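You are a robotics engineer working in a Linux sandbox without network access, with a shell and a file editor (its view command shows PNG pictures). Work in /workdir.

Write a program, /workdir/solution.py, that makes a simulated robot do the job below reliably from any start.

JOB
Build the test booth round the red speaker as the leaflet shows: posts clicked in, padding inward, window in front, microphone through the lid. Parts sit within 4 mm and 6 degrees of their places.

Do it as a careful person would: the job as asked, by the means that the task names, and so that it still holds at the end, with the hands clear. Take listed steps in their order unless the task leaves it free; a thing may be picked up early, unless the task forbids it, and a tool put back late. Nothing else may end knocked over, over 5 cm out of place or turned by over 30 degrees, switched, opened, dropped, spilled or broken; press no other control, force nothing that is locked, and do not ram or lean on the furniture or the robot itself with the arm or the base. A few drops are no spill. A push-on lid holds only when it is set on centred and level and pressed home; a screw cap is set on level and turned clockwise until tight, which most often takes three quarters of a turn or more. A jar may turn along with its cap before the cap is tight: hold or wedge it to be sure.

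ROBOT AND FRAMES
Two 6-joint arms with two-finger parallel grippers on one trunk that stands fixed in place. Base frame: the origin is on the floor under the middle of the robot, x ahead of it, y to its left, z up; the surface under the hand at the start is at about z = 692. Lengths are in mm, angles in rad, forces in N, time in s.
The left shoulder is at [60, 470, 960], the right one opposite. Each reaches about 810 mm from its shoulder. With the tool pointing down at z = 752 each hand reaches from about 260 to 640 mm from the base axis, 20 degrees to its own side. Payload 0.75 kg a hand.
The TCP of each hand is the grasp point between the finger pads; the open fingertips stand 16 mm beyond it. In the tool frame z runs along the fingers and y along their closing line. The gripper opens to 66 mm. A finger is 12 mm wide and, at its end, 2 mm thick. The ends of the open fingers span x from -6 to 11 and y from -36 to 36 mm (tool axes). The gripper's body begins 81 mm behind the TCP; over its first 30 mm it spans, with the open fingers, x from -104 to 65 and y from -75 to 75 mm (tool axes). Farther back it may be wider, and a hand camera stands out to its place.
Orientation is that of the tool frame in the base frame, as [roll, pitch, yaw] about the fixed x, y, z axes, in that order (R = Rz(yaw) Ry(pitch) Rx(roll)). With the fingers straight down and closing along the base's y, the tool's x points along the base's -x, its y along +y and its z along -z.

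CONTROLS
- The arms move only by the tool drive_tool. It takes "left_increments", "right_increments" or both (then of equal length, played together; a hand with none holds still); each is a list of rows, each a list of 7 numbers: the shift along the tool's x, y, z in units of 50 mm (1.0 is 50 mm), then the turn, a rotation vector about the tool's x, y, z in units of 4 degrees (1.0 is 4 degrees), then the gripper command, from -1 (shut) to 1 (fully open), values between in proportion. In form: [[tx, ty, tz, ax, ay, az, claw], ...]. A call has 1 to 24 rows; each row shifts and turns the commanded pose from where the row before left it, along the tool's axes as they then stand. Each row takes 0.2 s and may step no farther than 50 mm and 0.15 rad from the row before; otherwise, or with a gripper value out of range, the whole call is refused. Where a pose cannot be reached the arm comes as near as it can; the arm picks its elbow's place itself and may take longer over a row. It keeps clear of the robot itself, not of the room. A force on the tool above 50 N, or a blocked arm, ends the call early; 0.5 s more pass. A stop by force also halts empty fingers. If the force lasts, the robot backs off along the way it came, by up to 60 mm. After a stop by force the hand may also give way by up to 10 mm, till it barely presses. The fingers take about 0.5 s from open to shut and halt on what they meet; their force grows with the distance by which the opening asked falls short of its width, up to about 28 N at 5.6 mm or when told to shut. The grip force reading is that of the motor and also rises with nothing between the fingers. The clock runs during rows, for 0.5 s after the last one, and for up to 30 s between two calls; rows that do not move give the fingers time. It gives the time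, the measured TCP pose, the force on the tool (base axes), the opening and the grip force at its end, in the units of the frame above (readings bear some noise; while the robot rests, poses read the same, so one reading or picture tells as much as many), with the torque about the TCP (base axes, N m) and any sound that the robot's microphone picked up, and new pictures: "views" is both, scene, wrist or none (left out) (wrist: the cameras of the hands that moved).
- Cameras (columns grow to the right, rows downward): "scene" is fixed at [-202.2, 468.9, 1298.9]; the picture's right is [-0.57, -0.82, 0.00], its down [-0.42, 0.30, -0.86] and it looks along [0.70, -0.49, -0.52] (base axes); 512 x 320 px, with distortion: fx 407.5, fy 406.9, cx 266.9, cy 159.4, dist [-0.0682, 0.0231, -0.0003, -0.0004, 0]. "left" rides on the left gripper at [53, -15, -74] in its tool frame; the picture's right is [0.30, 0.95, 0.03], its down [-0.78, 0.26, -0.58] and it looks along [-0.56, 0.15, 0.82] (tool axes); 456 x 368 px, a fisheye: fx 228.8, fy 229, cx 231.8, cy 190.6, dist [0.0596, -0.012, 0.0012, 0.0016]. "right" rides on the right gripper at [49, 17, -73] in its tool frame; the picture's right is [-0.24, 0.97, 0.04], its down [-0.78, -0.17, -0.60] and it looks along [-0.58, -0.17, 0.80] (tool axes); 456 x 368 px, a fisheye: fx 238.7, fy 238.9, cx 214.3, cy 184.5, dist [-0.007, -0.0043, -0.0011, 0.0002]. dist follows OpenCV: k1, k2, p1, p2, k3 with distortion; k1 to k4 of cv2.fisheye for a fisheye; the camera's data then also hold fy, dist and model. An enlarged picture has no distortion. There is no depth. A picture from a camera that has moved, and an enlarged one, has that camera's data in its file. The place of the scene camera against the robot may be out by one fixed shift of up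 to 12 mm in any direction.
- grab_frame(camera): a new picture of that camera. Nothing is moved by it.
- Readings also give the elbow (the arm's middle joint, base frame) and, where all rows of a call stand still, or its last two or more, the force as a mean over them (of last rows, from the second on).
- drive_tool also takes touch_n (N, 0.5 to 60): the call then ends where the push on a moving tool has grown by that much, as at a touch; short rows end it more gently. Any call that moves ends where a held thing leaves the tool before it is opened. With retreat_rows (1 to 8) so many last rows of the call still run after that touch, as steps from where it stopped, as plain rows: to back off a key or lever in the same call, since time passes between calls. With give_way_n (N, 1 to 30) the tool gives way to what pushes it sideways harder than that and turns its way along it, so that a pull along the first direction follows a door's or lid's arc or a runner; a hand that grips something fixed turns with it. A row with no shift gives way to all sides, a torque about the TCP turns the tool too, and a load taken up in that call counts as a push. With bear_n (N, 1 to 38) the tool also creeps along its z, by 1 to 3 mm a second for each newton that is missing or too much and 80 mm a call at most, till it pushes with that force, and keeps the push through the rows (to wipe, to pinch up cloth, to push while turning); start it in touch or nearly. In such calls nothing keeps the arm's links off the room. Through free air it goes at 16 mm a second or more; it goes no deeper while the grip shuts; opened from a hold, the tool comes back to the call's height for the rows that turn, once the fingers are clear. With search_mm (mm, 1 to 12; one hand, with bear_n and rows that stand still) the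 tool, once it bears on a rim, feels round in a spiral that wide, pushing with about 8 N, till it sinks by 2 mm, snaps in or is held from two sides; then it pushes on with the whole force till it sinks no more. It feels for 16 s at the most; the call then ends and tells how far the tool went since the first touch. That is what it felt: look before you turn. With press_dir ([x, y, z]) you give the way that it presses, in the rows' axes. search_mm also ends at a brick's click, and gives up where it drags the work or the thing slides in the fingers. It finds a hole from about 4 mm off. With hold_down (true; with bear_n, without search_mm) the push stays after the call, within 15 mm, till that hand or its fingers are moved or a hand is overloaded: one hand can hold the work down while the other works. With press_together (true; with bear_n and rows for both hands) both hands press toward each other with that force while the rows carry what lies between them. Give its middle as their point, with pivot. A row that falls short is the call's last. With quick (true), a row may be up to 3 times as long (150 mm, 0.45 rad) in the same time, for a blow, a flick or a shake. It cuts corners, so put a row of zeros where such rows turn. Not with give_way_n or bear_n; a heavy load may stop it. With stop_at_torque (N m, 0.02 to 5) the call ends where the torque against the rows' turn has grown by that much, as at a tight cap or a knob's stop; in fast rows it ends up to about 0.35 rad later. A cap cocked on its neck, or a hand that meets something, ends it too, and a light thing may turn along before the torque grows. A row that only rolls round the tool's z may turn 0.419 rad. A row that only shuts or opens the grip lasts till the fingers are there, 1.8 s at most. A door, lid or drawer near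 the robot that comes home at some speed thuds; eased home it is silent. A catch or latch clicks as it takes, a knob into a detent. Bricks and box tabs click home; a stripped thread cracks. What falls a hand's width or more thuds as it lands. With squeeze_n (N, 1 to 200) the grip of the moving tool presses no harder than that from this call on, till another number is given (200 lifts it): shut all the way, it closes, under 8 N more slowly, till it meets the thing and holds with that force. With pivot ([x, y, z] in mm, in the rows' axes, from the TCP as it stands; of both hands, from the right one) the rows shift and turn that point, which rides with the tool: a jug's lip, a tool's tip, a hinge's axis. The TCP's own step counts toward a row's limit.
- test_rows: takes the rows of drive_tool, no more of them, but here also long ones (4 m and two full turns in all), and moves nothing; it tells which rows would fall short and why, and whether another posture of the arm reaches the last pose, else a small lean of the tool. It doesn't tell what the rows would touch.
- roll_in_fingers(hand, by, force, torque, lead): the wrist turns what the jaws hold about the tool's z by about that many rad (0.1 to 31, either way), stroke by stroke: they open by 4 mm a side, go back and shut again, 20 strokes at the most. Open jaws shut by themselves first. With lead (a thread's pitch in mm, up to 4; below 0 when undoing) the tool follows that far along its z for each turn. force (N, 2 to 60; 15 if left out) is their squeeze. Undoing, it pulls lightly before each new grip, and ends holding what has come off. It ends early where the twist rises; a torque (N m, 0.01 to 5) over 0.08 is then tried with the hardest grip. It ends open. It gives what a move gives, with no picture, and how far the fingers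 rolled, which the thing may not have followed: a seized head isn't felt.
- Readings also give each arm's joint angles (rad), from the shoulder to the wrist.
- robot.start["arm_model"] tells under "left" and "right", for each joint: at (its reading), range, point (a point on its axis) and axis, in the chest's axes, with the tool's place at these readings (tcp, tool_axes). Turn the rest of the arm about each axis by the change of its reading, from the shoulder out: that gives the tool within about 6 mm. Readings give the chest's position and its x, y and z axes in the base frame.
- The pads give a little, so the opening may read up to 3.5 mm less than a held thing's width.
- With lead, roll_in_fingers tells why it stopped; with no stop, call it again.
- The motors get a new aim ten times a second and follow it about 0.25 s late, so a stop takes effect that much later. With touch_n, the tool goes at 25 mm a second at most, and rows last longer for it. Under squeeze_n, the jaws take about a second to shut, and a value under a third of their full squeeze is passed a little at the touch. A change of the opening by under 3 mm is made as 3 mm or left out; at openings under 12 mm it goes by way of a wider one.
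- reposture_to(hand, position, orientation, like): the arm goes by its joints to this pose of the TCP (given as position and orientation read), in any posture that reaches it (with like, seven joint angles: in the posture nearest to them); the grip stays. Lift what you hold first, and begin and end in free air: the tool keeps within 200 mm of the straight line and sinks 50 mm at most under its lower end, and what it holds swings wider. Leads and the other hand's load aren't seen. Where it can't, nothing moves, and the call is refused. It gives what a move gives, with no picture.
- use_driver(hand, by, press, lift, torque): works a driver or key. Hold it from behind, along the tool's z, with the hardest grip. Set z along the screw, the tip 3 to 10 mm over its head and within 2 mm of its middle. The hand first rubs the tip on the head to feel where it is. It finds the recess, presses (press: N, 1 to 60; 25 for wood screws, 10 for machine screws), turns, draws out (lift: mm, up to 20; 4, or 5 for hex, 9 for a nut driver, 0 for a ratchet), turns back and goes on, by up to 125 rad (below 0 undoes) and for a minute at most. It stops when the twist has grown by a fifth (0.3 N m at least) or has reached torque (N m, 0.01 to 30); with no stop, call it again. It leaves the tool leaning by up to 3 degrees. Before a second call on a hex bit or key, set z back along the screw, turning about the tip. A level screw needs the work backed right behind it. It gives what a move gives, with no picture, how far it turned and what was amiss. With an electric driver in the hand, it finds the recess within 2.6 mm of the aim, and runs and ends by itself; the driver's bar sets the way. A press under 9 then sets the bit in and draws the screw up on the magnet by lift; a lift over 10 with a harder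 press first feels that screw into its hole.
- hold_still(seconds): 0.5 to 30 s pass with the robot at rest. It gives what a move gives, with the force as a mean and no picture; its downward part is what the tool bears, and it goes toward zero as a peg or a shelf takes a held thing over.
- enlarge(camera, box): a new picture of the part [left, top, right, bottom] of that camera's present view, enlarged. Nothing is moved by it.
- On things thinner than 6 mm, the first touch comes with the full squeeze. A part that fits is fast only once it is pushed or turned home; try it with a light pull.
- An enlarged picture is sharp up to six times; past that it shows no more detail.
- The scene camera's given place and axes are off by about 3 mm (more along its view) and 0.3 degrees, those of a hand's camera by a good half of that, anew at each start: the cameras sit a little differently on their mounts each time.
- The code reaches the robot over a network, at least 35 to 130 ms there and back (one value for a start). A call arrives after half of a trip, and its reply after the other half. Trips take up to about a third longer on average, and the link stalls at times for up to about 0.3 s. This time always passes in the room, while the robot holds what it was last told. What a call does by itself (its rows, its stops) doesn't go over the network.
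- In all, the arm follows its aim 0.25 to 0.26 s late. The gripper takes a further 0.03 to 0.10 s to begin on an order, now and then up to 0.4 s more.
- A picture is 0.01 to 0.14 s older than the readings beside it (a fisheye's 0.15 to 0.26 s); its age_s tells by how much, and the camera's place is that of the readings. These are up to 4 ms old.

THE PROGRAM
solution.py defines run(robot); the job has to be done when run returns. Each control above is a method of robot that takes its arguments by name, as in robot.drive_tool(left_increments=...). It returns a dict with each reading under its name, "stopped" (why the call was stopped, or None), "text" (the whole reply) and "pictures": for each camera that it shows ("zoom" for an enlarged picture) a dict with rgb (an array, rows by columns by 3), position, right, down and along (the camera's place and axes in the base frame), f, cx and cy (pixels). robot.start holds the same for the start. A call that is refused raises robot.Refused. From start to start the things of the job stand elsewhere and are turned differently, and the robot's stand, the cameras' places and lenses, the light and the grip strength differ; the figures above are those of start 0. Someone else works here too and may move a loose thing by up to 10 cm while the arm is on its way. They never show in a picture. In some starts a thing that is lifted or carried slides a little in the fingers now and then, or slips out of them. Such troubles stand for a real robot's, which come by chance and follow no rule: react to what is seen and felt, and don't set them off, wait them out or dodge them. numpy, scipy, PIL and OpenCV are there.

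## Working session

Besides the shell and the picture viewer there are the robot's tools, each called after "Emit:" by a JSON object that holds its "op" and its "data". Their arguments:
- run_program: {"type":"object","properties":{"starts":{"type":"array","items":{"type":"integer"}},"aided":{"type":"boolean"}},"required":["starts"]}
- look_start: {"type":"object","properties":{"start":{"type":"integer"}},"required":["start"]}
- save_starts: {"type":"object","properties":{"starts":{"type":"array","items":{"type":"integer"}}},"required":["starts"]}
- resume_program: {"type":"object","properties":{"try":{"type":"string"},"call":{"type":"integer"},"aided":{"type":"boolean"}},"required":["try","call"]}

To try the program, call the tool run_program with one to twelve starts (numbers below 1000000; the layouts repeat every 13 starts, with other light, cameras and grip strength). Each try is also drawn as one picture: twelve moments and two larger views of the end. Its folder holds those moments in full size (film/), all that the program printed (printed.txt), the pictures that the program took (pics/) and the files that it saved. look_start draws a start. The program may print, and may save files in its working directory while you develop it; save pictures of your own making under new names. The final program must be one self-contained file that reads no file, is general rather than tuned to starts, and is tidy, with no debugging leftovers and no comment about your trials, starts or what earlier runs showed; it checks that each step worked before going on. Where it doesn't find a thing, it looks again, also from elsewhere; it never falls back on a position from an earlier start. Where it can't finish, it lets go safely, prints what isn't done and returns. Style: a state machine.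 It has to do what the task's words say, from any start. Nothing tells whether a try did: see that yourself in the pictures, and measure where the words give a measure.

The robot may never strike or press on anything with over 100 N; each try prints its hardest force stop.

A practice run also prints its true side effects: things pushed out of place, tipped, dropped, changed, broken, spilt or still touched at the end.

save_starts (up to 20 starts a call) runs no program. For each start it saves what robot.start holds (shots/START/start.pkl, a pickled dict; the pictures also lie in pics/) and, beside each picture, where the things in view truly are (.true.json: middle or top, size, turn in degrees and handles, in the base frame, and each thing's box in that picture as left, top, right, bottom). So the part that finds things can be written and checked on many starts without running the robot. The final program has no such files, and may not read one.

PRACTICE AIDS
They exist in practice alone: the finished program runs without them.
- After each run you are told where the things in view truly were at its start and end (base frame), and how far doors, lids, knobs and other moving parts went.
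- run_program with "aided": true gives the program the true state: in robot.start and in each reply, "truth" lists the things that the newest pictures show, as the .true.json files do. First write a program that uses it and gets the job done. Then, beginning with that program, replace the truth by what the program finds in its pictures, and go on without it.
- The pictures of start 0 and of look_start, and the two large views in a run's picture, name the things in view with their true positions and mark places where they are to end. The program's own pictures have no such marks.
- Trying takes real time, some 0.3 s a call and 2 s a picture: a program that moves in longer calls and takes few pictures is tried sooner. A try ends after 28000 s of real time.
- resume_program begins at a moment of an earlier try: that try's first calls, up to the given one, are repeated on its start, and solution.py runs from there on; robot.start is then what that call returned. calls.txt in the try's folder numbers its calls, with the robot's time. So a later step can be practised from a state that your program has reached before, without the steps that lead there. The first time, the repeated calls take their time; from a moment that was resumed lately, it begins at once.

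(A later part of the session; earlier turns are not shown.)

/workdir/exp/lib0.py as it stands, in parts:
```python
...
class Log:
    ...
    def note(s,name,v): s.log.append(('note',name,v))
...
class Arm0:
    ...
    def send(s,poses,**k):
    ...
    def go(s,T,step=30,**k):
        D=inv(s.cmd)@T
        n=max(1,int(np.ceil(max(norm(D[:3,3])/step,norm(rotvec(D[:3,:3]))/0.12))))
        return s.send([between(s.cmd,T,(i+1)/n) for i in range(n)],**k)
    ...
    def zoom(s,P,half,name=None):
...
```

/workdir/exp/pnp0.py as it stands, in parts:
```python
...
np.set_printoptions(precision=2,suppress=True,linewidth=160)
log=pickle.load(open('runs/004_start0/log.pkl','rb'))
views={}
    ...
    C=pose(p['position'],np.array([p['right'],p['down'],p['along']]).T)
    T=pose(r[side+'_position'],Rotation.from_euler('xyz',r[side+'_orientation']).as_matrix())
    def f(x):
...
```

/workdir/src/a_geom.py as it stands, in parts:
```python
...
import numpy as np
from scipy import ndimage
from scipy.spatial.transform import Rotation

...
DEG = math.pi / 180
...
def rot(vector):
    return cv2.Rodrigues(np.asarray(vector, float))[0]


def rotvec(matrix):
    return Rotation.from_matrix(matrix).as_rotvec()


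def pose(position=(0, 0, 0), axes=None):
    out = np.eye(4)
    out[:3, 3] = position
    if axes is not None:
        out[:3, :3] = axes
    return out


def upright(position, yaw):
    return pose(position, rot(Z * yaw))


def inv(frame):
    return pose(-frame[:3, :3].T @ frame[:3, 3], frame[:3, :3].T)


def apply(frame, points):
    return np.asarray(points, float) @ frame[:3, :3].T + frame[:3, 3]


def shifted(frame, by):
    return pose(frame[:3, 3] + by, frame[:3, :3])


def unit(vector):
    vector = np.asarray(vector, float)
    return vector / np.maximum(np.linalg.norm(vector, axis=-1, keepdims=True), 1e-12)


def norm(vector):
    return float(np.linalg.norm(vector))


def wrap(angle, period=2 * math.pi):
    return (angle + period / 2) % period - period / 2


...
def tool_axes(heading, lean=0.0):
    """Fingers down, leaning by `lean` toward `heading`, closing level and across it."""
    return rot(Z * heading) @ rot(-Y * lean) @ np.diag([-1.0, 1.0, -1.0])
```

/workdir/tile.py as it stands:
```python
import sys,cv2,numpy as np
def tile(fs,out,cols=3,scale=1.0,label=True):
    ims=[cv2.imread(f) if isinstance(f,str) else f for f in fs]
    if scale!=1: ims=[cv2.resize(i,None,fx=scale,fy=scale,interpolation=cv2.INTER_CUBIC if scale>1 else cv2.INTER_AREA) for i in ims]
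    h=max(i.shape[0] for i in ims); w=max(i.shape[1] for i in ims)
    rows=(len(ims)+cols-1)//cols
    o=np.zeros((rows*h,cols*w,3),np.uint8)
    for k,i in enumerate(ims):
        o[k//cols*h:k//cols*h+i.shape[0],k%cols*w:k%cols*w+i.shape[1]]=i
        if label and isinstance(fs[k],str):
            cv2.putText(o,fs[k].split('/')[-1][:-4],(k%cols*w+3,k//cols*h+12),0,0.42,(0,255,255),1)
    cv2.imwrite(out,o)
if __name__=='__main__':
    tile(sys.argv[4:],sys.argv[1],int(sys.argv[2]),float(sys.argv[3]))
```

```bash
cd /workdir; cat > src/b_picture.py <<'E'

# ---------------------------------------------------------------- pictures

class Picture:
    """A camera picture with its lens and the camera's place as it was read."""

    def __init__(self, data):
        self.rgb = np.asarray(data["rgb"], np.float32)
        self.size = np.array(self.rgb.shape[1::-1])
        self.f = np.array([data["f"], data.get("fy", data["f"])], float)
        self.centre = np.array([data["cx"], data["cy"]], float)
        self.fisheye = data.get("model") == "fisheye"
        self.dist = np.asarray(data.get("dist", np.zeros(5)), float)
        u, _, vt = np.linalg.svd(np.array([data["right"], data["down"], data["along"]], float).T)
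        self.frame = pose(data["position"], u @ vt)
        self._slopes = {}

    def project(self, points):
        """Pixels of points given in the camera's frame."""
        k = self.dist
        flat, depth = points[..., :2], points[..., 2:]
        if self.fisheye:
            radius = np.maximum(np.linalg.norm(flat, axis=-1, keepdims=True), 1e-9)
            angle = np.arctan2(radius, depth)
            a2 = np.minimum(angle, 1.4) ** 2
            flat = flat / radius * angle * (1 + a2 * (k[0] + a2 * (k[1] + a2 * (k[2] + a2 * k[3]))))
        else:
            flat = flat / np.maximum(depth, 1.0)
            if k.any():
                r2 = np.minimum((flat ** 2).sum(-1, keepdims=True), 1.5)
                skew = np.array([k[3], k[2]])
                flat = flat * (1 + r2 * (k[0] + r2 * (k[1] + r2 * k[4])) + 2 * (flat @ skew)[..., None]) + r2 * skew
        return flat * self.f + self.centre

    def rays(self, pixels):
        """Unit rays, in the camera's frame, through pixels."""
        pixels = np.asarray(pixels, float)
        matrix = np.array([[self.f[0], 0, self.centre[0]], [0, self.f[1], self.centre[1]], [0, 0, 1]])
        straighten = cv2.fisheye.undistortPoints if self.fisheye else cv2.undistortPoints
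        flat = straighten(np.ascontiguousarray(pixels.reshape(-1, 1, 2)), matrix, self.dist).reshape(pixels.shape)
        return unit(np.concatenate([flat, np.ones_like(flat[..., :1])], -1))

    def inside(self, pixels, border=3):
        return np.all((pixels > border) & (pixels < self.size - 1 - border), axis=-1)

    def slopes(self, blur):
        """Change of log colour along columns and rows, scaled so that a sharp step gives its height."""
        blur = round(blur * 2) / 2
        if blur not in self._slopes:
            smooth = cv2.GaussianBlur(np.log(self.rgb + 12), (0, 0), blur)
            gain = 2.5 * math.hypot(blur, 0.9) / 8
            self._slopes[blur] = (cv2.Sobel(smooth, -1, 1, 0, scale=gain), cv2.Sobel(smooth, -1, 0, 1, scale=gain))
        return self._slopes[blur]


def sample(image, pixels, border=cv2.BORDER_REPLICATE):
    return cv2.remap(image, np.asarray(pixels, np.float32), None, cv2.INTER_LINEAR, borderMode=border)

E
cat > src/c_shapes.py <<'E'

# ---------------------------------------------------------------- shapes of the parts
# Proportions of the kit. Its true size is these times a width and a height factor found in the pictures.

BASE_HALF, BASE_HIGH = 95.0, 24.0
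SOCKET_AT, SOCKET_HALF = 65.5, 7.0
POCKET_HALF, POCKET_DEEP = (47.0, 30.0), 5.0
BLOCK_HALF, BLOCK_HIGH = (45.0, 28.0), 15.0
SPEAKER_RADIUS, SPEAKER_HIGH = 25.0, 48.0
POST_HALF, POST_CORE, POST_SLOT, POST_HIGH = 10.0, 4.7, 3.4, 102.0
PEG_HALF, PEG_LONG = 6.0, 13.0
WALL_HALF, WALL_THICK, WALL_HIGH = 60.0, 5.0, 100.0
PAD_HALF, PAD_THICK, PAD_FOOT, PAD_TOP = 48.0, 12.0, 24.0, 86.0
LID_HALF, LID_HIGH, COLLAR_RADIUS, COLLAR_TOP, BORE_RADIUS = 80.3, 12.0, 16.0, 35.0, 7.0
MIC_RADIUS, MIC_HIGH, STEM_RADIUS, STEM_LONG = 11.0, 96.0, 6.0, 42.0
RACK_HALF, RACK_HIGH, RACK_FLOOR = (140.0, 120.0), 26.0, 4.0
BOARD_HIGH = 7.5

CORNERS = np.array([(-1, -1), (1, -1), (1, 1), (-1, 1)], float)

# How log colour changes from outside an edge to inside it; ANY takes every change.
ANY = (0.0, 0.0, 0.0)
DARK = (-0.45, -0.4, -0.3)
LIGHT = (0.4, 0.4, 0.35)
GREEN = (-1.0, 1.1, -0.15)
RED = (0.9, -0.8, -0.1)
ORANGE = (1.0, -0.3, -0.5)


class Shape:
    """Edges to look for and convex solids that hide them. z is up."""

    def __init__(self):
        self.edges = []     # ends, normals of the two faces, their widths, tints as outline and as crease
        self.drums = []     # radius, foot, top, tint
        self.solids = []    # corner points, plane normals, plane offsets

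    def edge(self, a, b, first, second, widths, outline, crease):
        self.edges.append(np.concatenate([a, b, first, second, widths, outline, crease]).astype(float))

    def solid(self, points):
        points = np.asarray(points, float)
        planes = np.unique(ConvexHull(points).equations.round(6), axis=0)
        self.solids.append((points, planes[:, :3], -planes[:, 3]))

    def cuboid(self, low, high):
        self.solid([(x, y, z) for x in (low[0], high[0]) for y in (low[1], high[1]) for z in (low[2], high[2])])

    def rim(self, outline, z, up, widths, tint, crease, hole=False):
        """Level edges round an anticlockwise outline, at its top (up = 1) or its foot (up = -1)."""
        for a, b in zip(outline, np.roll(outline, -1, 0)):
            side = unit([b[1] - a[1], a[0] - b[0], 0]) * (-1 if hole else 1)
            self.edge([*a, z], [*b, z], Z * up, side, widths, tint, crease)

    def prism(self, outline, foot, top, tint, crease=ANY, footed=True, across=20.0):
        """Edges of an upright prism on an anticlockwise outline."""
        outline = np.asarray(outline, float)
        self.rim(outline, top, 1, (across, top - foot), tint, crease)
        if footed:
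            self.rim(outline, foot, -1, (across, top - foot), tint, crease)
        for before, here, after in zip(np.roll(outline, 1, 0), outline, np.roll(outline, -1, 0)):
            a, b = here - before, after - here
            if a[0] * b[1] - a[1] * b[0] > 0:
                self.edge([*here, foot], [*here, top], unit([a[1], -a[0], 0]), unit([b[1], -b[0], 0]),
                          (norm(a), norm(b)), tint, ANY)

    def box(self, half, foot, top, tint, crease=ANY, footed=True):
        self.prism(CORNERS * half, foot, top, tint, crease, footed, 2 * min(half))
        self.cuboid((-half[0], -half[1], foot), (*half, top))

    def drum(self, radius, foot, top, tint, crease=ANY, footed=True, topped=True):
        if topped:
            self.rim(circle(radius), top, 1, (radius, top - foot), tint, crease)
        if footed:
            self.rim(circle(radius), foot, -1, (radius, top - foot), tint, crease)
        self.drums.append((radius, foot, top, tint))
        self.solid([(*p, z) for p in circle(radius * 0.99, 12) for z in (foot, top)])


def circle(radius, sides=24):
    angles = np.arange(sides) * 2 * math.pi / sides
    return np.stack([np.cos(angles), np.sin(angles)], 1) * radius * (1.006 if sides == 24 else 1)


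def base_shape():
    """Origin in the middle of the top face, x along the pocket."""
    shape = Shape()
    shape.prism(CORNERS * BASE_HALF, -BASE_HIGH, 0, DARK, LIGHT)
    for corner in CORNERS:
        shape.rim(corner * SOCKET_AT + CORNERS * SOCKET_HALF, 0, 1, (20, 60), LIGHT, LIGHT, hole=True)
    shape.rim(CORNERS * POCKET_HALF, 0, 1, (20, POCKET_DEEP), -np.array(ORANGE), LIGHT, hole=True)
    for sign in (-1, 1):
        shape.cuboid((sign * POCKET_HALF[0], -BASE_HALF, -BASE_HIGH), (sign * BASE_HALF, BASE_HALF, 0))
        shape.cuboid((-BASE_HALF, sign * POCKET_HALF[1], -BASE_HIGH), (BASE_HALF, sign * BASE_HALF, 0))
    return shape


def block_shape():
    shape = Shape()
    shape.box(BLOCK_HALF, 0, BLOCK_HIGH, ANY)
    return shape


def speaker_shape():
    shape = Shape()
    shape.drum(SPEAKER_RADIUS, 0, SPEAKER_HIGH, RED)
    return shape


def post_shape():
    """Origin at the shoulder above the peg."""
    shape = Shape()
    h, c, s = POST_HALF, POST_CORE, POST_SLOT
    quarter = np.array([(h, -s), (c, -s), (c, s), (h, s), (h, h)])
    shape.prism(np.concatenate([quarter @ rot(Z * k * math.pi / 2)[:2, :2].T for k in range(4)]),
                0, POST_HIGH, ANY, across=h - s)
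    shape.cuboid((-c, -c, 0), (c, c, POST_HIGH))
    for corner in CORNERS:
        shape.cuboid((*corner * s, 0), (*corner * h, POST_HIGH))
    return shape


def pane_shape(padded):
    """Origin in the middle of the lower edge, x along it, the padding toward +y."""
    shape = Shape()
    half = (WALL_HALF, WALL_THICK / 2)
    if padded:
        shape.box(half, 0, WALL_HIGH, GREEN)
        shape.cuboid((-PAD_HALF - 1, half[1], PAD_FOOT - 1), (PAD_HALF + 1, half[1] + PAD_THICK + 1, PAD_TOP + 1))
    else:
        shape.prism(CORNERS * half, 0, WALL_HIGH, ANY, across=WALL_THICK)
    return shape


def lid_shape():
    shape = Shape()
    shape.box((LID_HALF, LID_HALF), 0, LID_HIGH, GREEN, LIGHT)
    shape.drum(COLLAR_RADIUS, LID_HIGH, COLLAR_TOP, DARK)
    shape.rim(circle(BORE_RADIUS), COLLAR_TOP, 1, (9, 60), LIGHT, LIGHT, hole=True)
    return shape


def microphone_shape():
    """Origin at the tip of the stem."""
    shape = Shape()
    shape.drum(STEM_RADIUS, 0, STEM_LONG, ANY, topped=False)
    shape.drum(MIC_RADIUS, STEM_LONG, MIC_HIGH, ANY)
    return shape


def slab_shape(high):
    """The rack or the board: origin in the middle of the top face, x along the row of posts."""
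    shape = Shape()
    shape.box(RACK_HALF, -high, 0, ANY)
    return shape


def finger_shape(opening):
    """What the two fingers may hide, in the tool frame."""
    shape = Shape()
    for sign in (-1, 1):
        shape.solid([(x, sign * (opening / 2 + y), z) for z, xs, ys in
                     ((19, (-9, 9), (-2, 5)), (-12, (-18, 19), (-2, 15)), (-62, (-36, 36), (-2, 30)))
                     for x in xs for y in ys])
    return shape

E
sed -i 's/^from scipy.spatial.transform import Rotation/from scipy.spatial import ConvexHull\nfrom scipy.spatial.transform import Rotation/' src/a_geom.py
cat > src/d_fit.py <<'E'

# ---------------------------------------------------------------- fitting shapes to pictures

class Node:
    """A frame that may carry a shape. `local` is its place on its parent, counted from `seat` (kit units)."""

    def __init__(self, name, shape=None, local=None, parent=None, seat=(0, 0, 0), scaled=True):
        self.name, self.shape, self.parent, self.scaled = name, shape, parent, scaled
        self.local = np.eye(4) if local is None else local
        self.seat = np.asarray(seat, float)

    def world(self, scale):
        own = shifted(self.local, self.seat * scale)
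        return own if self.parent is None else self.parent.world(scale) @ own

    def hangs_on(self, node):
        return self is node or (self.parent is not None and self.parent.hangs_on(node))


class Marks:
    """Points on the edges that one camera can see, each in the frame of its own part."""

    def __init__(self, picture, camera, parts, screens, scale, spacing):
        self.picture, self.camera, self.parts = picture, camera, parts
        to_camera = inv(camera.world(scale))
        rows = [np.zeros((0, 14))]
        for index, part in enumerate(parts):
            found = self._facing(part.shape, to_camera @ part.world(scale), scale, spacing)
            rows.append(np.column_stack([found, np.full(len(found), index)]))
        self._keep(np.concatenate(rows))
        points = self.in_camera(scale)
        shown = (points[:, 2] > 20) & picture.inside(picture.project(points))
        self._keep(self.rows[shown])
        self._keep(self.rows[~hidden(points[shown], to_camera, [*parts, *screens], scale)])

    def _keep(self, rows):
        self.rows = rows
        self.points, self.tangents, self.outward, self.tints = (rows[:, k:k + 3] for k in (0, 3, 6, 9))
        self.edge, self.owner = rows[:, 12].astype(int), rows[:, 13].astype(int)

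    def _facing(self, shape, to_camera, scale, spacing):
        eye = inv(to_camera)[:3, 3]
        edges = list(shape.edges)
        for radius, foot, top, tint in shape.drums:
            gap = math.hypot(eye[0], eye[1]) / scale[0]
            for sign in (-1, 1) if gap > 1.2 * radius else ():
                angle = math.atan2(eye[1], eye[0]) + sign * math.acos(radius / gap)
                out = np.array([math.cos(angle), math.sin(angle), 0])
                toward = unit(eye * (1, 1, 0) / scale[0] - out * radius)
                edges.append(np.concatenate([out * radius + Z * foot, out * radius + Z * top, toward,
                                             unit(out - 0.01 * toward), (99, 99), tint, tint]))
        edges = np.array(edges)
        a, b = edges[:, :3], edges[:, 3:6]
        focal = self.picture.f[0]
        sweep = np.linalg.norm(unit(a * scale - eye) - unit(b * scale - eye), axis=1) * focal
        counts = np.where(sweep > 3, np.clip(np.round(sweep / spacing), 1, 60), 0).astype(int)
        number = np.repeat(np.arange(len(edges)), counts)
        share = (np.arange(len(number)) - np.repeat(np.cumsum(counts) - counts, counts) + 0.5) / counts[number]
        e = edges[number]
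        points = e[:, :3] + share[:, None] * (e[:, 3:6] - e[:, :3])
        sight = eye - points * scale
        spread = focal / (sight ** 2).sum(1)
        first = (sight * e[:, 6:9]).sum(1) * e[:, 12] * spread
        second = (sight * e[:, 9:12]).sum(1) * e[:, 13] * spread
        crease = (first > 0) & (second > 0)
        clear = np.where(crease, np.minimum(first, second) > 3, np.maximum(first, second) > 0)
        outward = np.where((first > 0)[:, None], e[:, 9:12], e[:, 6:9])
        outward = np.where(crease[:, None], outward, outward + np.where(
            (np.maximum(first, second) < 20)[:, None], e[:, 6:9] + e[:, 9:12], 0))
        tints = np.where(crease[:, None], e[:, 17:20], e[:, 14:17])
        return np.column_stack([points, unit(e[:, 3:6] - e[:, :3]), outward, tints, number])[clear]

    def in_camera(self, scale, offsets=0.0):
        to_camera = inv(self.camera.world(scale))
        points = self.points * scale + offsets
        for index, part in enumerate(self.parts):
            own = self.owner == index
            points[own] = apply(to_camera @ part.world(scale), points[own])
        return points

    def in_picture(self, scale):
        """Pixels of the marks and the unit normals that point out of their edges."""
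        project = self.picture.project
        pixels = project(self.in_camera(scale))
        along = unit(project(self.in_camera(scale, 0.2 * self.tangents)) - pixels)
        normals = along[:, ::-1] * (1, -1)
        out = project(self.in_camera(scale, 0.2 * self.outward)) - pixels
        return pixels, normals * np.where((out * normals).sum(1) < 0, -1, 1)[:, None]


def hidden(points, to_camera, nodes, scale):
    """Which points, given in a camera's frame, lie behind a solid of these nodes."""
    out = np.zeros(len(points), bool)
    for node in nodes:
        size = scale if node.scaled else 1.0
        to_node = inv(to_camera @ node.world(scale))
        eye = to_node[:3, 3] / size
        rays = apply(to_node, points) / size - eye
        for _, normals, offsets in node.shape.solids:
            speed = rays @ normals.T
            speed[np.abs(speed) < 1e-9] = 1e-9
            reach = (offsets - 0.06 - normals @ eye) / speed
            enter = np.where(speed < 0, reach, 0).max(1, initial=0)
            leave = np.where(speed > 0, reach, 1).min(1, initial=1)
            out |= enter < leave
    return out


def strength(steps, tints):
    """0 to 1: how much colour steps (inside less outside) look like edges of these tints."""
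    size = np.sqrt(np.einsum("...k,...k->...", steps, steps))
    signed = np.einsum("...k,...k->...", steps, tints)
    value = np.maximum(np.where(np.any(tints != 0, axis=-1), signed, 0.6 * size) - 0.02, 0)
    return value / (value + 0.12)


class Fit:
    """Moves loose frames, and the kit's scale if asked, until the shapes' edges lie on those in the pictures.

    `loose` maps each frame to the spread expected of it: three shifts (mm) and three turns (degrees)
    along its own axes, or a covariance of these."""

    def __init__(self, scale, loose, scale_spread=(0, 0)):
        self.scale, self.nodes, self.views = np.array(scale, float), list(loose), []
        blocks = [np.diag(np.square(s)) if np.ndim(s) == 1 else s for s in [*loose.values(), scale_spread]]
        values, vectors = np.linalg.eigh(block_diag(*blocks))
        self.basis = vectors[:, values > 1e-12] * np.sqrt(values[values > 1e-12])
        self.start = [node.local.copy() for node in self.nodes], self.scale.copy()
        self.state = np.zeros(self.basis.shape[1])
        self.covariance = np.eye(len(self.state))
        self.support, self.seen = {}, {}

    def view(self, picture, camera, parts, screens=()):
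        self.views.append((picture, camera, list(parts), [s for s in screens if s not in parts]))
        return self

    def set(self, state):
        self.state = state
        change = self.basis @ state
        for k, (node, start) in enumerate(zip(self.nodes, self.start[0])):
            node.local = start @ pose(change[6 * k:6 * k + 3], rot(change[6 * k + 3:6 * k + 6] * DEG))
        self.scale = self.start[1] * (1 + change[[-2, -2, -1]])

    def undo(self):
        self.set(0 * self.state)

    def spread_of(self, node):
        rows = self.basis[6 * self.nodes.index(node):][:6]
        return rows @ self.covariance @ rows.T

    def _marks(self, spacing):
        return [m for m in (Marks(*view, self.scale, spacing) for view in self.views) if len(m.rows)]

    def _linear(self, marks):
        """Pixels, normals and the pixels' change with the state, over all views."""
        here = [m.in_picture(self.scale) for m in marks]
        pixels, normals = (np.concatenate(column) for column in zip(*here))
        state, slopes = self.state, []
        for step in np.eye(len(state)) * 1e-3:
            self.set(state + step)
            slopes.append(np.concatenate([m.picture.project(m.in_camera(self.scale)) for m in marks]) - pixels)
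        self.set(state)
        return pixels, normals, np.stack(slopes, -1) * 1e3

    def search(self, tries=900, seed=0):
        """Coarse match: draws states from the expected spread and narrows in on the best."""
        random = np.random.default_rng(seed)
        marks = self._marks(16)
        if not marks:
            return self
        total = sum(len(m.rows) for m in marks)
        for m in marks:
            m._keep(m.rows[random.permutation(len(m.rows))[:math.ceil(len(m.rows) * 160 / total)]])
        pixels, normals, slopes = self._linear(marks)
        gains, ways = np.linalg.eigh(np.einsum("nik,nil->kl", slopes, slopes) / len(pixels))
        gains = np.sqrt(np.maximum(gains, 1e-9))
        ends = np.cumsum([0] + [len(m.rows) for m in marks])
        normals = normals.astype(np.float32)

        def merit(states, blur):
            places = (pixels[:, None] + np.einsum("nik,ck->nci", slopes, states, optimize=True)).astype(np.float32)
            score = 0
            for m, a, b in zip(marks, ends, ends[1:]):
                across, down = (sample(s, places[a:b], cv2.BORDER_CONSTANT) for s in m.picture.slopes(blur))
                steps = -(across * normals[a:b, None, :1] + down * normals[a:b, None, 1:])
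                along = across * normals[a:b, None, 1:] - down * normals[a:b, None, :1]
                power = np.einsum("nck,nck->nc", steps, steps)
                aligned = power / (power + 3 * np.einsum("nck,nck->nc", along, along) + 1e-6)
                score = score + (strength(steps, m.tints[:, None].astype(np.float32)) * aligned).sum(0)
            return score / len(pixels) - 0.004 * (((states + self.state) @ ways) ** 2 * np.minimum(gains / 3, 1)).sum(1)

        states = random.normal(size=(3 * tries, len(gains))) * np.where(gains > gains.max() / 8, 1.15, 0.4) @ ways.T
        states[0] = 0
        blur = float(np.clip(gains.max() / 5, 1.5, 7))
        while True:
            best = states[np.argsort(-merit(states, blur))[:tries // 30]]
            if blur <= 1.0:
                break
            scatter = np.minimum(0.9 * blur / gains, 0.5) * random.uniform(0.2, 1.2, (tries, 1))
            states = np.concatenate([best, np.resize(best, scatter.shape) + random.normal(size=scatter.shape) * scatter @ ways.T])
            blur = max(1.0, blur * 0.68)
        self.set(self.state + best[0])
        return self

    def refine(self, reaches=(6, 3, 2)):
        """Fine match: least squares on the edge found beside each mark, with a shrinking reach in pixels."""
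        for reach in reaches:
            marks = self._marks(7)
            self.support, self.seen = {}, {}
            if not marks:
                return self
            pixels, normals, slopes = self._linear(marks)
            ends = np.cumsum([0] + [len(m.rows) for m in marks])
            found = [edges_beside(m.picture, pixels[a:b], normals[a:b], m.tints, reach)
                     for m, a, b in zip(marks, ends, ends[1:])]
            offsets, trust = (np.concatenate(column) for column in zip(*found))
            group = np.unique(np.concatenate([(k * 50 + m.owner) * 1000 + m.edge for k, m in enumerate(marks)]),
                              return_inverse=True)[1]
            rates = np.einsum("ni,nik->nk", normals, slopes)
            step = np.zeros(len(self.state))
            for width in np.geomspace(reach, max(0.6, reach / 4), 5):
                weights = trust / (1 + ((offsets - rates @ step) / width) ** 2) ** 2
                weights = weights / (0.3 + 0.05 * np.bincount(group, weights)[group])
                normal = rates.T @ (rates * weights[:, None]) + np.eye(len(step))
                step = np.linalg.solve(normal, rates.T @ (weights * offsets) - self.state)
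            self.set(self.state + step)
            self.covariance = np.linalg.inv(normal)
        self.misses = offsets - rates @ step
        self.agreed = (np.abs(self.misses) < 1.1) & (trust > 0.15)
        self.marks = marks
        for m, a, b in zip(marks, ends, ends[1:]):
            for index, part in enumerate(m.parts):
                self.seen[part] = self.seen.get(part, 0) + int((m.owner == index).sum())
                self.support[part] = self.support.get(part, 0) + int(self.agreed[a:b][m.owner == index].sum())
        return self

    def match(self, *parts):
        """Share of the parts' visible edges that the pictures confirm; low where little of them is in view."""
        parts = parts or list(self.seen)
        return sum(self.support.get(p, 0) for p in parts) / max(sum(self.seen.get(p, 0) for p in parts), 16)


def edges_beside(picture, pixels, normals, tints, reach):
    """Distance along each normal to the likeliest edge, and that edge's strength."""
    span = np.arange(-reach - 3, reach + 3.1, 0.5)
    line = pixels[:, None] + span[None, :, None] * normals[:, None]
    along = (normals[:, ::-1] * (1, -1))[:, None]
    profile = sum(sample(picture.rgb, line + along * k) for k in (-2, -1, 0, 1, 2)) / 5
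    logs = np.log(profile + 12)
    score = strength(1.25 * (logs[:, :-4] - logs[:, 4:]), tints[:, None])
    peak = (score[:, 4:-4] >= score[:, 3:-5]) & (score[:, 4:-4] >= score[:, 5:-3])
    score = score[:, 4:-4] * peak
    best = np.argmax(score * np.exp(-0.5 * (span[6:-6] / reach) ** 2), 1)
    rows = np.arange(len(pixels))[:, None]
    near = best[:, None] + 6 + np.arange(-4, 5)
    rise = profile[rows, near - 1] - profile[rows, near + 1]
    rise = np.einsum("nsk,nk->ns", rise, rise[:, 3:6].sum(1))
    rise = np.maximum(rise - 0.4 * rise[:, 3:6].max(1, keepdims=True), 0) + 1e-9
    return (rise * span[near]).sum(1) / rise.sum(1), score[rows[:, 0], best]

E
sed -i 's/^from scipy import ndimage/from scipy.linalg import block_diag/' src/a_geom.py
cat > dev.py <<'E'
import pickle,sys,glob,time,json,os
for _f in sorted(glob.glob('/workdir/src/[a-y]_*.py')): exec(compile(open(_f).read(),_f,'exec'))
from tile import tile
np.set_printoptions(precision=2,suppress=True,linewidth=170)
def rundir(n): return glob.glob('/workdir/runs/%03d_*'%int(n))[0]
def load(n):
    return pickle.load(open(rundir(n)+'/log.pkl','rb'))
def unpack(p): return Picture(dict(p,rgb=cv2.imdecode(p['rgb'],1)))
def reading(r,side): return pose(r[side+'_position'],Rotation.from_euler('xyz',r[side+'_orientation']).as_matrix())
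def draw(fit,k=0,z=1,text=None,raw=False):
    if raw or not hasattr(fit,'marks') or k>=len(fit.marks):
        m=Marks(*fit.views[k],fit.scale,7); ok=np.ones(len(m.rows),bool)
    else:
        m=fit.marks[k]; a=sum(len(x.rows) for x in fit.marks[:k]); ok=fit.agreed[a:a+len(m.rows)]
    im=np.ascontiguousarray(m.picture.rgb[:,:,::-1].astype(np.uint8))
    if z!=1: im=cv2.resize(im,None,fx=z,fy=z,interpolation=cv2.INTER_CUBIC)
    if len(m.rows):
        px,n=m.in_picture(fit.scale)
        for p,o in zip(px,ok):
            cv2.circle(im,tuple(np.round(((p+.5)*z-.5)*16).astype(int)),14,(0,255,255) if o else (255,0,255),-1,cv2.LINE_AA,4)
    if text: cv2.putText(im,text,(3,13),0,0.45,(0,0,0),3); cv2.putText(im,text,(3,13),0,0.45,(255,255,255),1)
    return im
E
cat > exp/t1.py <<'E'
import sys; sys.path.insert(0,'/workdir')
from dev import *
log=load(4); views={}
for i,(n,k,r) in enumerate(log):
    if n=='drive_tool': last=r
    if n=='note' and k=='name': views[r]=dict(last,**log[i-1][2])
sc=np.array([.891,.891,.94])
base=Node('base',base_shape(),upright([424,-31,715],10*DEG))
ims=[]; res={}
for n,r in views.items():
    if n[:2] not in('rb','lb','ho'): continue
    side='left' if n[0]=='l' else 'right'
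    pic=unpack(r['pictures']['zoom']); T=reading(r,side)
    hand=Node('hand',finger_shape(66),T,scaled=False); cam=Node('cam',None,inv(T)@pic.frame,hand)
    t=time.time()
    f=Fit(sc,{hand:[6,6,6,2,2,2]}).view(pic,cam,[base],[hand]).search(); t1=time.time(); f.refine()
    D=inv(T)@hand.local
    print(n,D[:3,3],rotvec(D[:3,:3])/DEG,round(f.match(),2),np.sqrt(np.diag(f.spread_of(hand))),round(t1-t,2),round(time.time()-t1,2))
    ims.append(draw(f,text=n))
    m=f.marks[0]
    px,nn=m.in_picture(sc)
    E=np.array(base.shape.edges)[m.edge]
    rate=((pic.project(m.in_camera(sc,0.1*E[:,9:12]))-px)*nn).sum(1)*10
    for e,mi,ra,ok in zip(m.edge,f.misses,rate,np.abs(f.misses)<2):
        if ok and abs(ra)>0.5: res.setdefault(int(e),[]).append(mi/ra)
print({e:(len(v),round(float(np.median(v)),2)) for e,v in sorted(res.items())})
tile(ims[:8],'v/a.png',4)
E
python3 exp/t1.py
```

```text
rb0 [0.38 4.12 1.7 ] [-0.18 -0.84 -1.25] 0.88 [1.07 1.49 0.47 0.37 0.28 0.09] 0.05 0.01
rb1 [0.33 4.67 1.66] [-0.1  -0.88 -1.25] 0.82 [0.28 0.55 0.2  0.2  0.12 0.06] 0.07 0.01
rb2 [-1.32  2.8   2.19] [ 0.63 -0.86 -1.32] 0.6 [0.39 0.5  0.42 0.23 0.18 0.07] 0.04 0.01
rb3 [2.6  4.07 1.71] [-0.58 -0.27 -1.24] 0.61 [0.45 0.57 0.44 0.24 0.19 0.08] 0.03 0.01
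rb4 [-1.2   5.51  1.04] [-0.06 -0.64 -1.42] 0.78 [0.3  0.48 0.42 0.15 0.12 0.09] 0.04 0.01
rb5 [2.62 5.78 0.89] [ 0.09  0.51 -1.4 ] 0.97 [0.25 0.41 0.35 0.12 0.09 0.07] 0.04 0.01
rb6 [ 0.48  8.31 -1.46] [ 0.07  0.37 -1.05] 0.87 [0.24 0.44 0.53 0.14 0.11 0.09] 0.04 0.01
hole [2.36 5.52 7.16] [ 1.76  0.05 -2.1 ] 0.52 [0.13 0.24 0.39 0.14 0.14 0.09] 0.07 0.01
hole2 [ 3.61  5.83 -0.68] [ 0.4   0.72 -1.31] 0.85 [0.12 0.38 0.47 0.15 0.09 0.1 ] 0.03 0.01
lb7 [ 7.17  1.84 -1.02] [-0.73  1.   -1.37] 0.88 [0.96 1.5  0.75 0.38 0.27 0.1 ] 0.03 0.01
lb8 [ 1.    8.83 -3.01] [-0.4   2.13 -1.9 ] 0.91 [0.49 0.47 0.5  0.14 0.16 0.07] 0.05 0.01
lb9 [ 0.42  6.57 -3.61] [-0.87  1.59 -1.62] 0.86 [0.79 0.77 0.51 0.24 0.26 0.07] 0.03 0.01
{0: (170, 0.0), 1: (186, -0.07), 2: (169, -0.01), 3: (300, 0.04), 4: (33, -0.08), 6: (84, 0.0), 7: (293, -0.09), 8: (22, 0.23), 10: (5, 0.18), 11: (17, 0.11), 12: (24, -0.81), 13: (39, 0.12), 14: (24, -0.08), 15: (24, -0.5), 16: (17, -0.91), 17: (16, -0.89), 18: (16, 0.15), 19: (18, 0.03), 20: (14, 0.22), 21: (15, -0.64), 22: (14, -1.12), 23: (17, 0.03), 24: (20, 0.07), 25: (20, 0.3), 26: (5, -1.0), 27: (9, -0.42), 28: (105, 0.98), 29: (71, 1.07), 30: (96, 0.9), 31: (117, 0.82)}
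```

View /workdir/v/a.png

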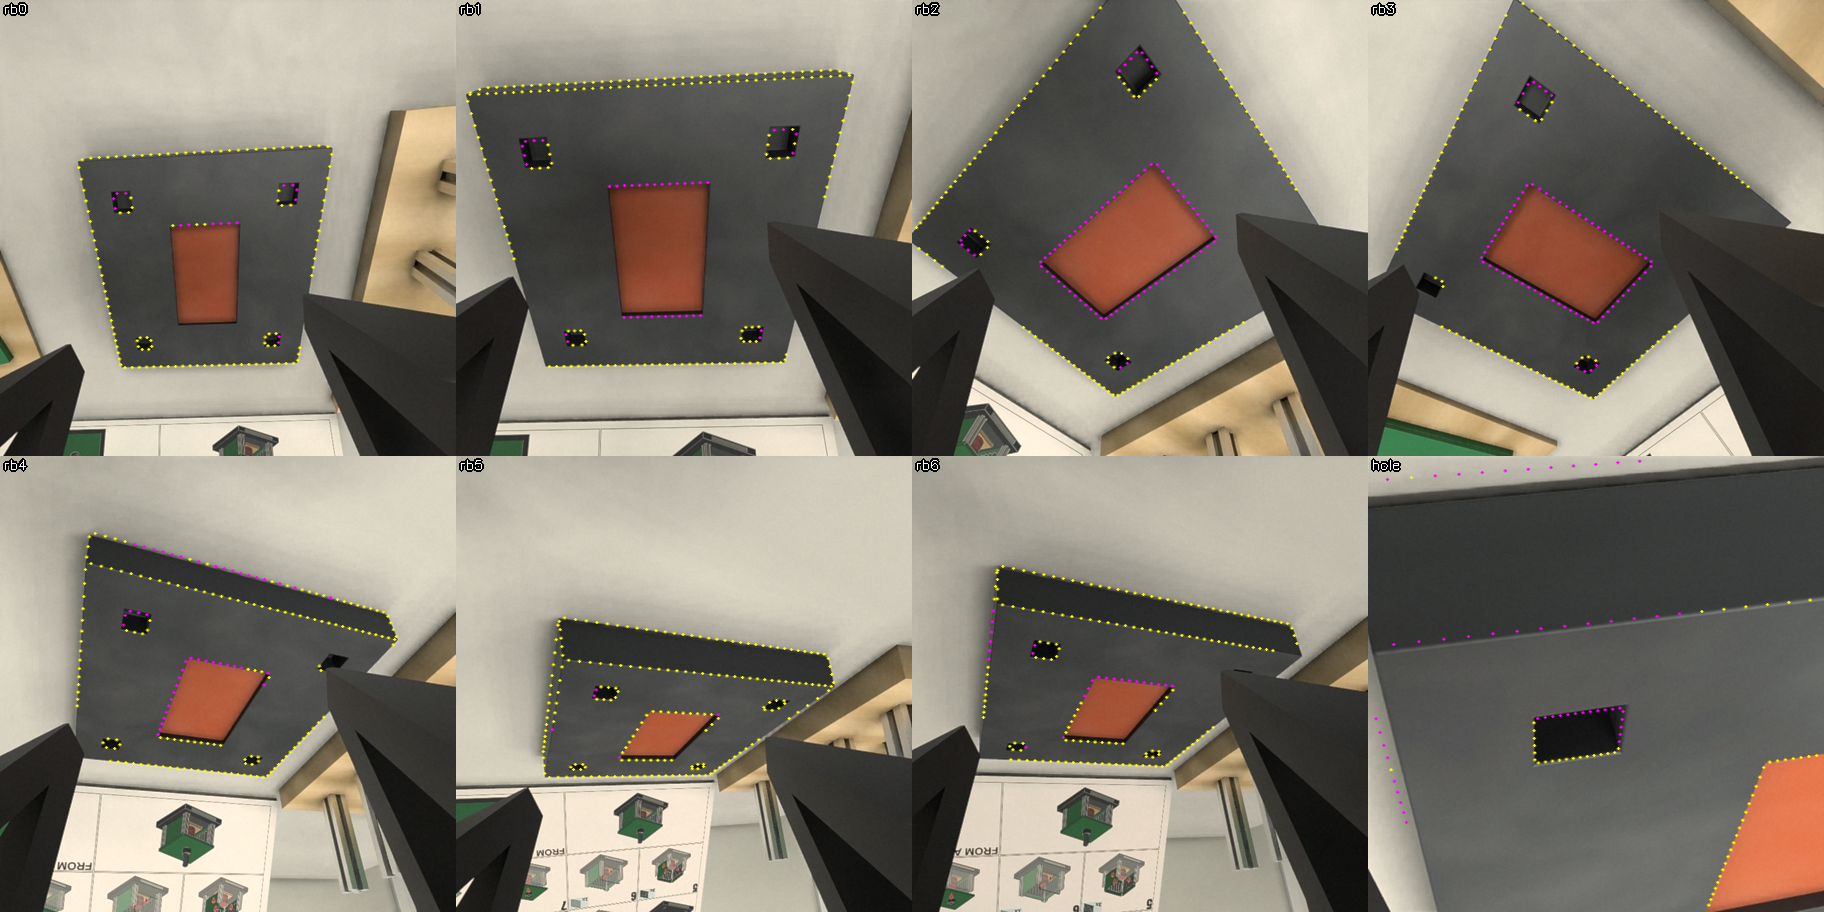

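```bash
cd /workdir; sed -i 's/^SOCKET_AT, SOCKET_HALF = .*/SOCKET_AT, SOCKET_HALF = 66.0, 7.5/; s/^POCKET_HALF, POCKET_DEEP = .*/POCKET_HALF, POCKET_DEEP = (46.0, 29.0), 5.0/' src/c_shapes.py
cat > src/e_chain.py <<'E'

# ---------------------------------------------------------------- the arm's chain of joints

def about_y(angle):
    c, s = math.cos(angle), math.sin(angle)
    return np.array([[c, 0, s], [0, 1, 0], [-s, 0, c]])


def about_z(angle):
    c, s = math.cos(angle), math.sin(angle)
    return np.array([[c, -s, 0], [s, c, 0], [0, 0, 1]])


class Chain:
    """Waist, shoulder, elbow and a three-joint wrist, with the same signs for both arms."""

    MOVING = [0, 1, 3, 4, 5, 6]

    def __init__(self, model, chest):
        point, axis = apply(chest, model["point"]), np.array(model["axis"]) @ chest[:3, :3].T
        tcp = apply(chest, model["tcp"])
        self.shoulder = point[1]
        upper, fore = point[3] - point[1], point[5] - point[3]
        self.upper, self.fore, self.hand = norm(upper), norm(fore), norm(tcp - point[5])
        self.signs = np.sign([axis[0, 2], 1, 1, axis[4] @ fore, 1, axis[6] @ (tcp - point[5])])
        at = self.joints(model["at"])
        self.crook = math.atan2(upper @ about_z(at[0])[:, 0], upper[2]) - at[1]
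        self.low, self.high = np.sort(np.array(model["range"])[self.MOVING] * self.signs[:, None], axis=1).T

    def joints(self, reading):
        return np.array(reading)[self.MOVING] * self.signs

    def links(self, q):
        """Tool pose, and a point on each joint's axis with that axis."""
        waist = about_z(q[0])
        elbow = self.shoulder + waist @ about_y(q[1] + self.crook)[:, 2] * self.upper
        forearm = waist @ about_y(q[1] + q[2])
        wrist = elbow + forearm[:, 2] * self.fore
        rolled = forearm @ about_z(q[3])
        axes = rolled @ about_y(q[4]) @ about_z(q[5])
        return (pose(wrist + axes[:, 2] * self.hand, axes),
                np.array([self.shoulder, self.shoulder, elbow, wrist, wrist, wrist]),
                np.array([Z, waist[:, 1], waist[:, 1], forearm[:, 2], rolled[:, 1], axes[:, 2]]))

    def tool(self, q):
        return self.links(q)[0]

    def solve(self, tool, near=None):
        """Joint angles for a tool pose, elbow up and wrist bent forward; None beyond the arm's length."""
        wrist = tool[:3, 3] - tool[:3, 2] * self.hand - self.shoulder
        gap = norm(wrist)
        bend = (gap ** 2 - self.upper ** 2 - self.fore ** 2) / (2 * self.upper * self.fore)
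        if abs(bend) >= 1:
            return None
        bend = math.acos(bend)
        waist = math.atan2(wrist[1], wrist[0])
        pitch = (math.atan2(math.hypot(wrist[0], wrist[1]), wrist[2])
                 - math.atan2(self.fore * math.sin(bend), self.upper + self.fore * math.cos(bend)))
        rest = (about_z(waist) @ about_y(pitch + bend)).T @ tool[:3, :3]
        q = np.array([waist, pitch - self.crook, bend + self.crook, math.atan2(rest[1, 2], rest[0, 2]),
                      math.acos(max(-1, min(1, rest[2, 2]))), math.atan2(rest[2, 1], -rest[2, 0])])
        return q if near is None else near + wrap(q - near)

    def room(self, q):
        """Angle left before a joint's end, a stretched elbow or a straight wrist; below 0 if there is none."""
        if q is None:
            return -1.0
        return min((q - self.low).min(), (self.high - q).min(), (q[2] - self.crook - 0.2) / 2, q[4] - 0.2)

E
cat > exp/e3.py <<'E'
def main(robot):
    st=robot.start
    chest=pose(st['chest position'],np.array(st['chest axes']).T)
    rng=np.random.default_rng(1)
    arms={s:Arm0(robot,s) for s in ('left','right')}
    ch={s:Chain(st['arm_model'][s],chest) for s in arms}
    def gq(s,q1):
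        A=arms[s]; q0=ch[s].solve(A.cmd); z0=A.cmd[2,3]; z1=ch[s].tool(q1)[2,3]
        n=int(max(np.abs(q1-q0)/[.06,.06,.08,.1,.1,.1]))+2
        while True:
            P=[ch[s].tool(q0+(q1-q0)*(i+1)/n) for i in range(n)]
            if all(norm((inv(a)@b)[:3,3])<45 and norm(rotvec((inv(a)@b)[:3,:3]))<.14 for a,b in zip([A.cmd]+P,P)): break
            n+=2
        if min(p[2,3] for p in P)<min(z0,z1,top+45)-12: return False
        A.send(P+[P[-1]]); return True
    T={t['name']:t for t in st['truth']}
    b=T['booth base']; zt=b['foot_top_z'][0]; top=zt+5.4*b['size'][2]
    for s in arms: arms[s].go(shifted(arms[s].cmd,[0,0,max(1,top+90-arms[s].cmd[2,3])]))
    park={s:np.array([g*0.3,-0.5,2.0,0,1.6,0]) for s,g in (('left',1),('right',-1))}
    for s in arms: assert gq(s,park[s])
    for s,names in (('right',['booth base']*3+['booth lid','sample block','measuring microphone']),('left',['booth base','wall rack','corner post','padded wall'])):
        A=arms[s]; k=0; tries=0
        while k<24:
            tries+=1
            nm=names[(k+tries//300)%len(names)]
            if nm not in T: nm='booth base'
            c=np.array(T[nm]['centre'])
            az=math.atan2(*(c-ch[s].shoulder)[1::-1])
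            hd=az+rng.uniform(-1.6,1.6); ln=rng.uniform(-20,45)*DEG
            R=tool_axes(hd,ln)
            d=R@unit([-0.3+rng.uniform(-.1,.25),0,1])
            z=(top if s=='left' or nm=='booth base' else top-30)+rng.uniform(45,110)
            P=pose(c+d*(z-c[2])/d[2]-R@[25,0,0],R)
            q=ch[s].solve(P)
            if ch[s].room(q)<0.04 or P[0,3]>b['centre'][0]+50 or P[0,3]<200: continue
            if not gq(s,q): continue
            r=A.zoom(c,90 if nm in('sample block','measuring microphone','corner post') else 115,None); robot.note('name',nm); k+=1
            T.update({t['name']:t for t in r['truth']})
        A.go(shifted(A.cmd,[-30,0,40]))
        gq(s,park[s])
E
cat src/a_geom.py src/e_chain.py exp/lib0.py exp/e3.py > solution.py
```

```text
(no output)
```

Emit:
{"op": "run_program", "data": {"starts": [12,6,3,10], "aided": true}}

```text
start 12: the program ran to its end; ended at 221 s after 109 calls; force stops 0; side effects: none; picture: runs/005_start12/film.png
truly, at the start (base frame, mm): booth base middle [523.0, -202.0, 785.0], turned 88.0 degrees; sample block middle [373.0, -534.0, 788.0], turned -83.0 degrees; red speaker middle [348.0, -442.0, 804.0], turned 166.0 degrees; clear window middle [399.0, 140.0, 826.0], turned 88.0 degrees; padded wall middle [457.0, 138.0, 826.0], turned -92.0 degrees; padded wall middle [523.0, 137.0, 826.0], turned -92.0 degrees; padded wall middle [589.0, 135.0, 826.0], turned -92.0 degrees; booth lid middle [516.0, -529.0, 798.0], turned 177.0 degrees; measuring microphone middle [358.0, -624.0, 828.0], turned 103.0 degrees; corner post middle [395.0, 15.0, 843.0], turned 88.0 degrees; corner post middle [461.0, 13.0, 843.0], turned 88.0 degrees; corner post middle [527.0, 11.0, 843.0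], turned -177.0 degrees; corner post middle [593.0, 9.0, 843.0], turned 84.0 degrees; wall rack middle [497.0, 87.0, 786.0], turned -92.0 degrees
truly, at the end (base frame, mm): booth base middle [523.0, -202.0, 785.0], turned 88.0 degrees; sample block middle [373.0, -534.0, 788.0], turned -83.0 degrees; red speaker middle [348.0, -442.0, 804.0], turned 166.0 degrees; clear window middle [399.0, 140.0, 826.0], turned 88.0 degrees; padded wall middle [457.0, 138.0, 826.0], turned -92.0 degrees; padded wall middle [523.0, 137.0, 826.0], turned -92.0 degrees; padded wall middle [589.0, 135.0, 826.0], turned -92.0 degrees; booth lid middle [516.0, -529.0, 798.0], turned 177.0 degrees; measuring microphone middle [358.0, -624.0, 828.0], turned 103.0 degrees; corner post middle [395.0, 15.0, 843.0], turned 88.0 degrees; corner post middle [461.0, 13.0, 843.0], turned 88.0 degrees; corner post middle [527.0, 11.0, 843.0], turned -177.0 degrees; corner post middle [593.0, 9.0, 843.0], turned 84.0 degrees; lid board middle [456.0, -537.0, 790.0], turned -92.0 degrees

start 6: the program ran to its end; ended at 225 s after 114 calls; force stops 0; side effects: none; picture: runs/005_start6/film.png
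truly, at the start (base frame, mm): booth base middle [467.0, -157.0, 820.0], turned 18.0 degrees; sample block middle [431.0, -391.0, 823.0], turned 100.0 degrees; red speaker middle [437.0, -310.0, 841.0], turned -27.0 degrees; clear window middle [365.0, 113.0, 865.0], turned 110.0 degrees; padded wall middle [414.0, 131.0, 864.0], turned -70.0 degrees; padded wall middle [470.0, 151.0, 864.0], turned -70.0 degrees; padded wall middle [526.0, 171.0, 864.0], turned -70.0 degrees; booth lid middle [565.0, -381.0, 834.0], turned -173.0 degrees; measuring microphone middle [430.0, -458.0, 867.0], turned -68.0 degrees; corner post middle [403.0, 8.0, 882.0], turned 20.0 degrees; corner post middle [458.0, 28.0, 882.0], turned 110.0 degrees; corner post middle [514.0, 48.0, 882.0], turned 110.0 degrees; corner post middle [570.0, 68.0, 882.0], turned 110.0 degrees; wall rack middle [464.0, 101.0, 821.0], turned -70.0 degrees; lid board middle [515.0, -380.0, 826.0], turned -80.0 degrees
truly, at the end (base frame, mm): booth base middle [467.0, -157.0, 820.0], turned 18.0 degrees; sample block middle [431.0, -391.0, 823.0], turned 100.0 degrees; red speaker middle [437.0, -310.0, 841.0], turned -27.0 degrees; clear window middle [365.0, 113.0, 865.0], turned 110.0 degrees; padded wall middle [414.0, 131.0, 864.0], turned -70.0 degrees; padded wall middle [470.0, 151.0, 864.0], turned -70.0 degrees; padded wall middle [526.0, 171.0, 864.0], turned -70.0 degrees; booth lid middle [565.0, -381.0, 834.0], turned -173.0 degrees; measuring microphone middle [430.0, -458.0, 867.0], turned -68.0 degrees; corner post middle [403.0, 8.0, 882.0], turned 20.0 degrees; corner post middle [458.0, 28.0, 882.0], turned 110.0 degrees; corner post middle [514.0, 48.0, 882.0], turned 110.0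 degrees; corner post middle [570.0, 68.0, 882.0], turned 110.0 degrees; lid board middle [515.0, -380.0, 826.0], turned -80.0 degrees

start 3: the program ran to its end; ended at 262 s after 117 calls; force stops 0; side effects: none; picture: runs/005_start3/film.png
truly, at the start (base frame, mm): booth base middle [515.0, 8.0, 706.0], turned 81.0 degrees; sample block middle [380.0, -240.0, 709.0], turned 95.0 degrees; red speaker middle [389.0, -154.0, 724.0], turned 27.0 degrees; clear window middle [363.0, 267.0, 744.0], turned 106.0 degrees; padded wall middle [413.0, 282.0, 744.0], turned -74.0 degrees; padded wall middle [469.0, 298.0, 744.0], turned -74.0 degrees; padded wall middle [526.0, 315.0, 744.0], turned -74.0 degrees; booth lid middle [500.0, -266.0, 718.0], turned 78.0 degrees; measuring microphone middle [350.0, -341.0, 746.0], turned 133.0 degrees; corner post middle [394.0, 160.0, 759.0], turned 106.0 degrees; corner post middle [451.0, 177.0, 759.0], turned -80.0 degrees; corner post middle [507.0, 193.0, 759.0], turned -79.0 degrees; corner post middle [563.0, 210.0, 759.0], turned -167.0 degrees; wall rack middle [461.0, 249.0, 707.0], turned -74.0 degrees; lid board middle [456.0, -252.0, 711.0], turned -96.0 degrees; test booth leaflet middle [731.0, -52.0, 815.0], turned -87.0 degrees
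truly, at the end (base frame, mm): booth base middle [515.0, 8.0, 706.0], turned 81.0 degrees; sample block middle [380.0, -240.0, 709.0], turned 95.0 degrees; red speaker middle [389.0, -154.0, 724.0], turned 27.0 degrees; clear window middle [363.0, 267.0, 744.0], turned 106.0 degrees; padded wall middle [413.0, 282.0, 744.0], turned -74.0 degrees; padded wall middle [469.0, 298.0, 744.0], turned -74.0 degrees; padded wall middle [526.0, 315.0, 744.0], turned -74.0 degrees; booth lid middle [500.0, -266.0, 718.0], turned 78.0 degrees; measuring microphone middle [350.0, -341.0, 746.0], turned 133.0 degrees; corner post middle [394.0, 160.0, 759.0], turned 106.0 degrees; corner post middle [451.0, 177.0, 759.0], turned -80.0 degrees; corner post middle [507.0, 193.0, 759.0], turned -79.0 degrees; corner post middle [563.0, 210.0, 759.0], turned -167.0 degrees

start 10: the program ran to its end; ended at 212 s after 108 calls; force stops 0; side effects: none; picture: runs/005_start10/film.png
truly, at the start (base frame, mm): booth base middle [473.0, -73.0, 797.0], turned 162.0 degrees; sample block middle [332.0, -332.0, 800.0], turned 108.0 degrees; red speaker middle [384.0, -230.0, 818.0], turned -66.0 degrees; clear window middle [426.0, 252.0, 843.0], turned 95.0 degrees; padded wall middle [486.0, 257.0, 843.0], turned -85.0 degrees; padded wall middle [553.0, 263.0, 843.0], turned -85.0 degrees; padded wall middle [620.0, 269.0, 843.0], turned -85.0 degrees; booth lid middle [501.0, -351.0, 811.0], turned 174.0 degrees; measuring microphone middle [337.0, -414.0, 845.0], turned -97.0 degrees; corner post middle [438.0, 124.0, 862.0], turned 95.0 degrees; corner post middle [505.0, 131.0, 862.0], turned 95.0 degrees; corner post middle [572.0, 137.0, 862.0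], turned 99.0 degrees; corner post middle [639.0, 143.0, 862.0], turned -84.0 degrees; wall rack middle [533.0, 210.0, 798.0], turned -85.0 degrees
truly, at the end (base frame, mm): booth base middle [473.0, -73.0, 797.0], turned 162.0 degrees; sample block middle [332.0, -332.0, 800.0], turned 108.0 degrees; red speaker middle [384.0, -230.0, 818.0], turned -66.0 degrees; clear window middle [426.0, 252.0, 843.0], turned 95.0 degrees; padded wall middle [486.0, 257.0, 843.0], turned -85.0 degrees; padded wall middle [553.0, 263.0, 843.0], turned -85.0 degrees; padded wall middle [620.0, 269.0, 843.0], turned -85.0 degrees; booth lid middle [501.0, -351.0, 811.0], turned 174.0 degrees; measuring microphone middle [337.0, -414.0, 845.0], turned -97.0 degrees; corner post middle [438.0, 124.0, 862.0], turned 95.0 degrees; corner post middle [505.0, 131.0, 862.0], turned 95.0 degrees; corner post middle [572.0, 137.0, 862.0], turned 99.0 degrees; corner post middle [639.0, 143.0, 862.0], turned -84.0 degrees; lid board middle [469.0, -360.0, 803.0], turned -102.0 degrees
```

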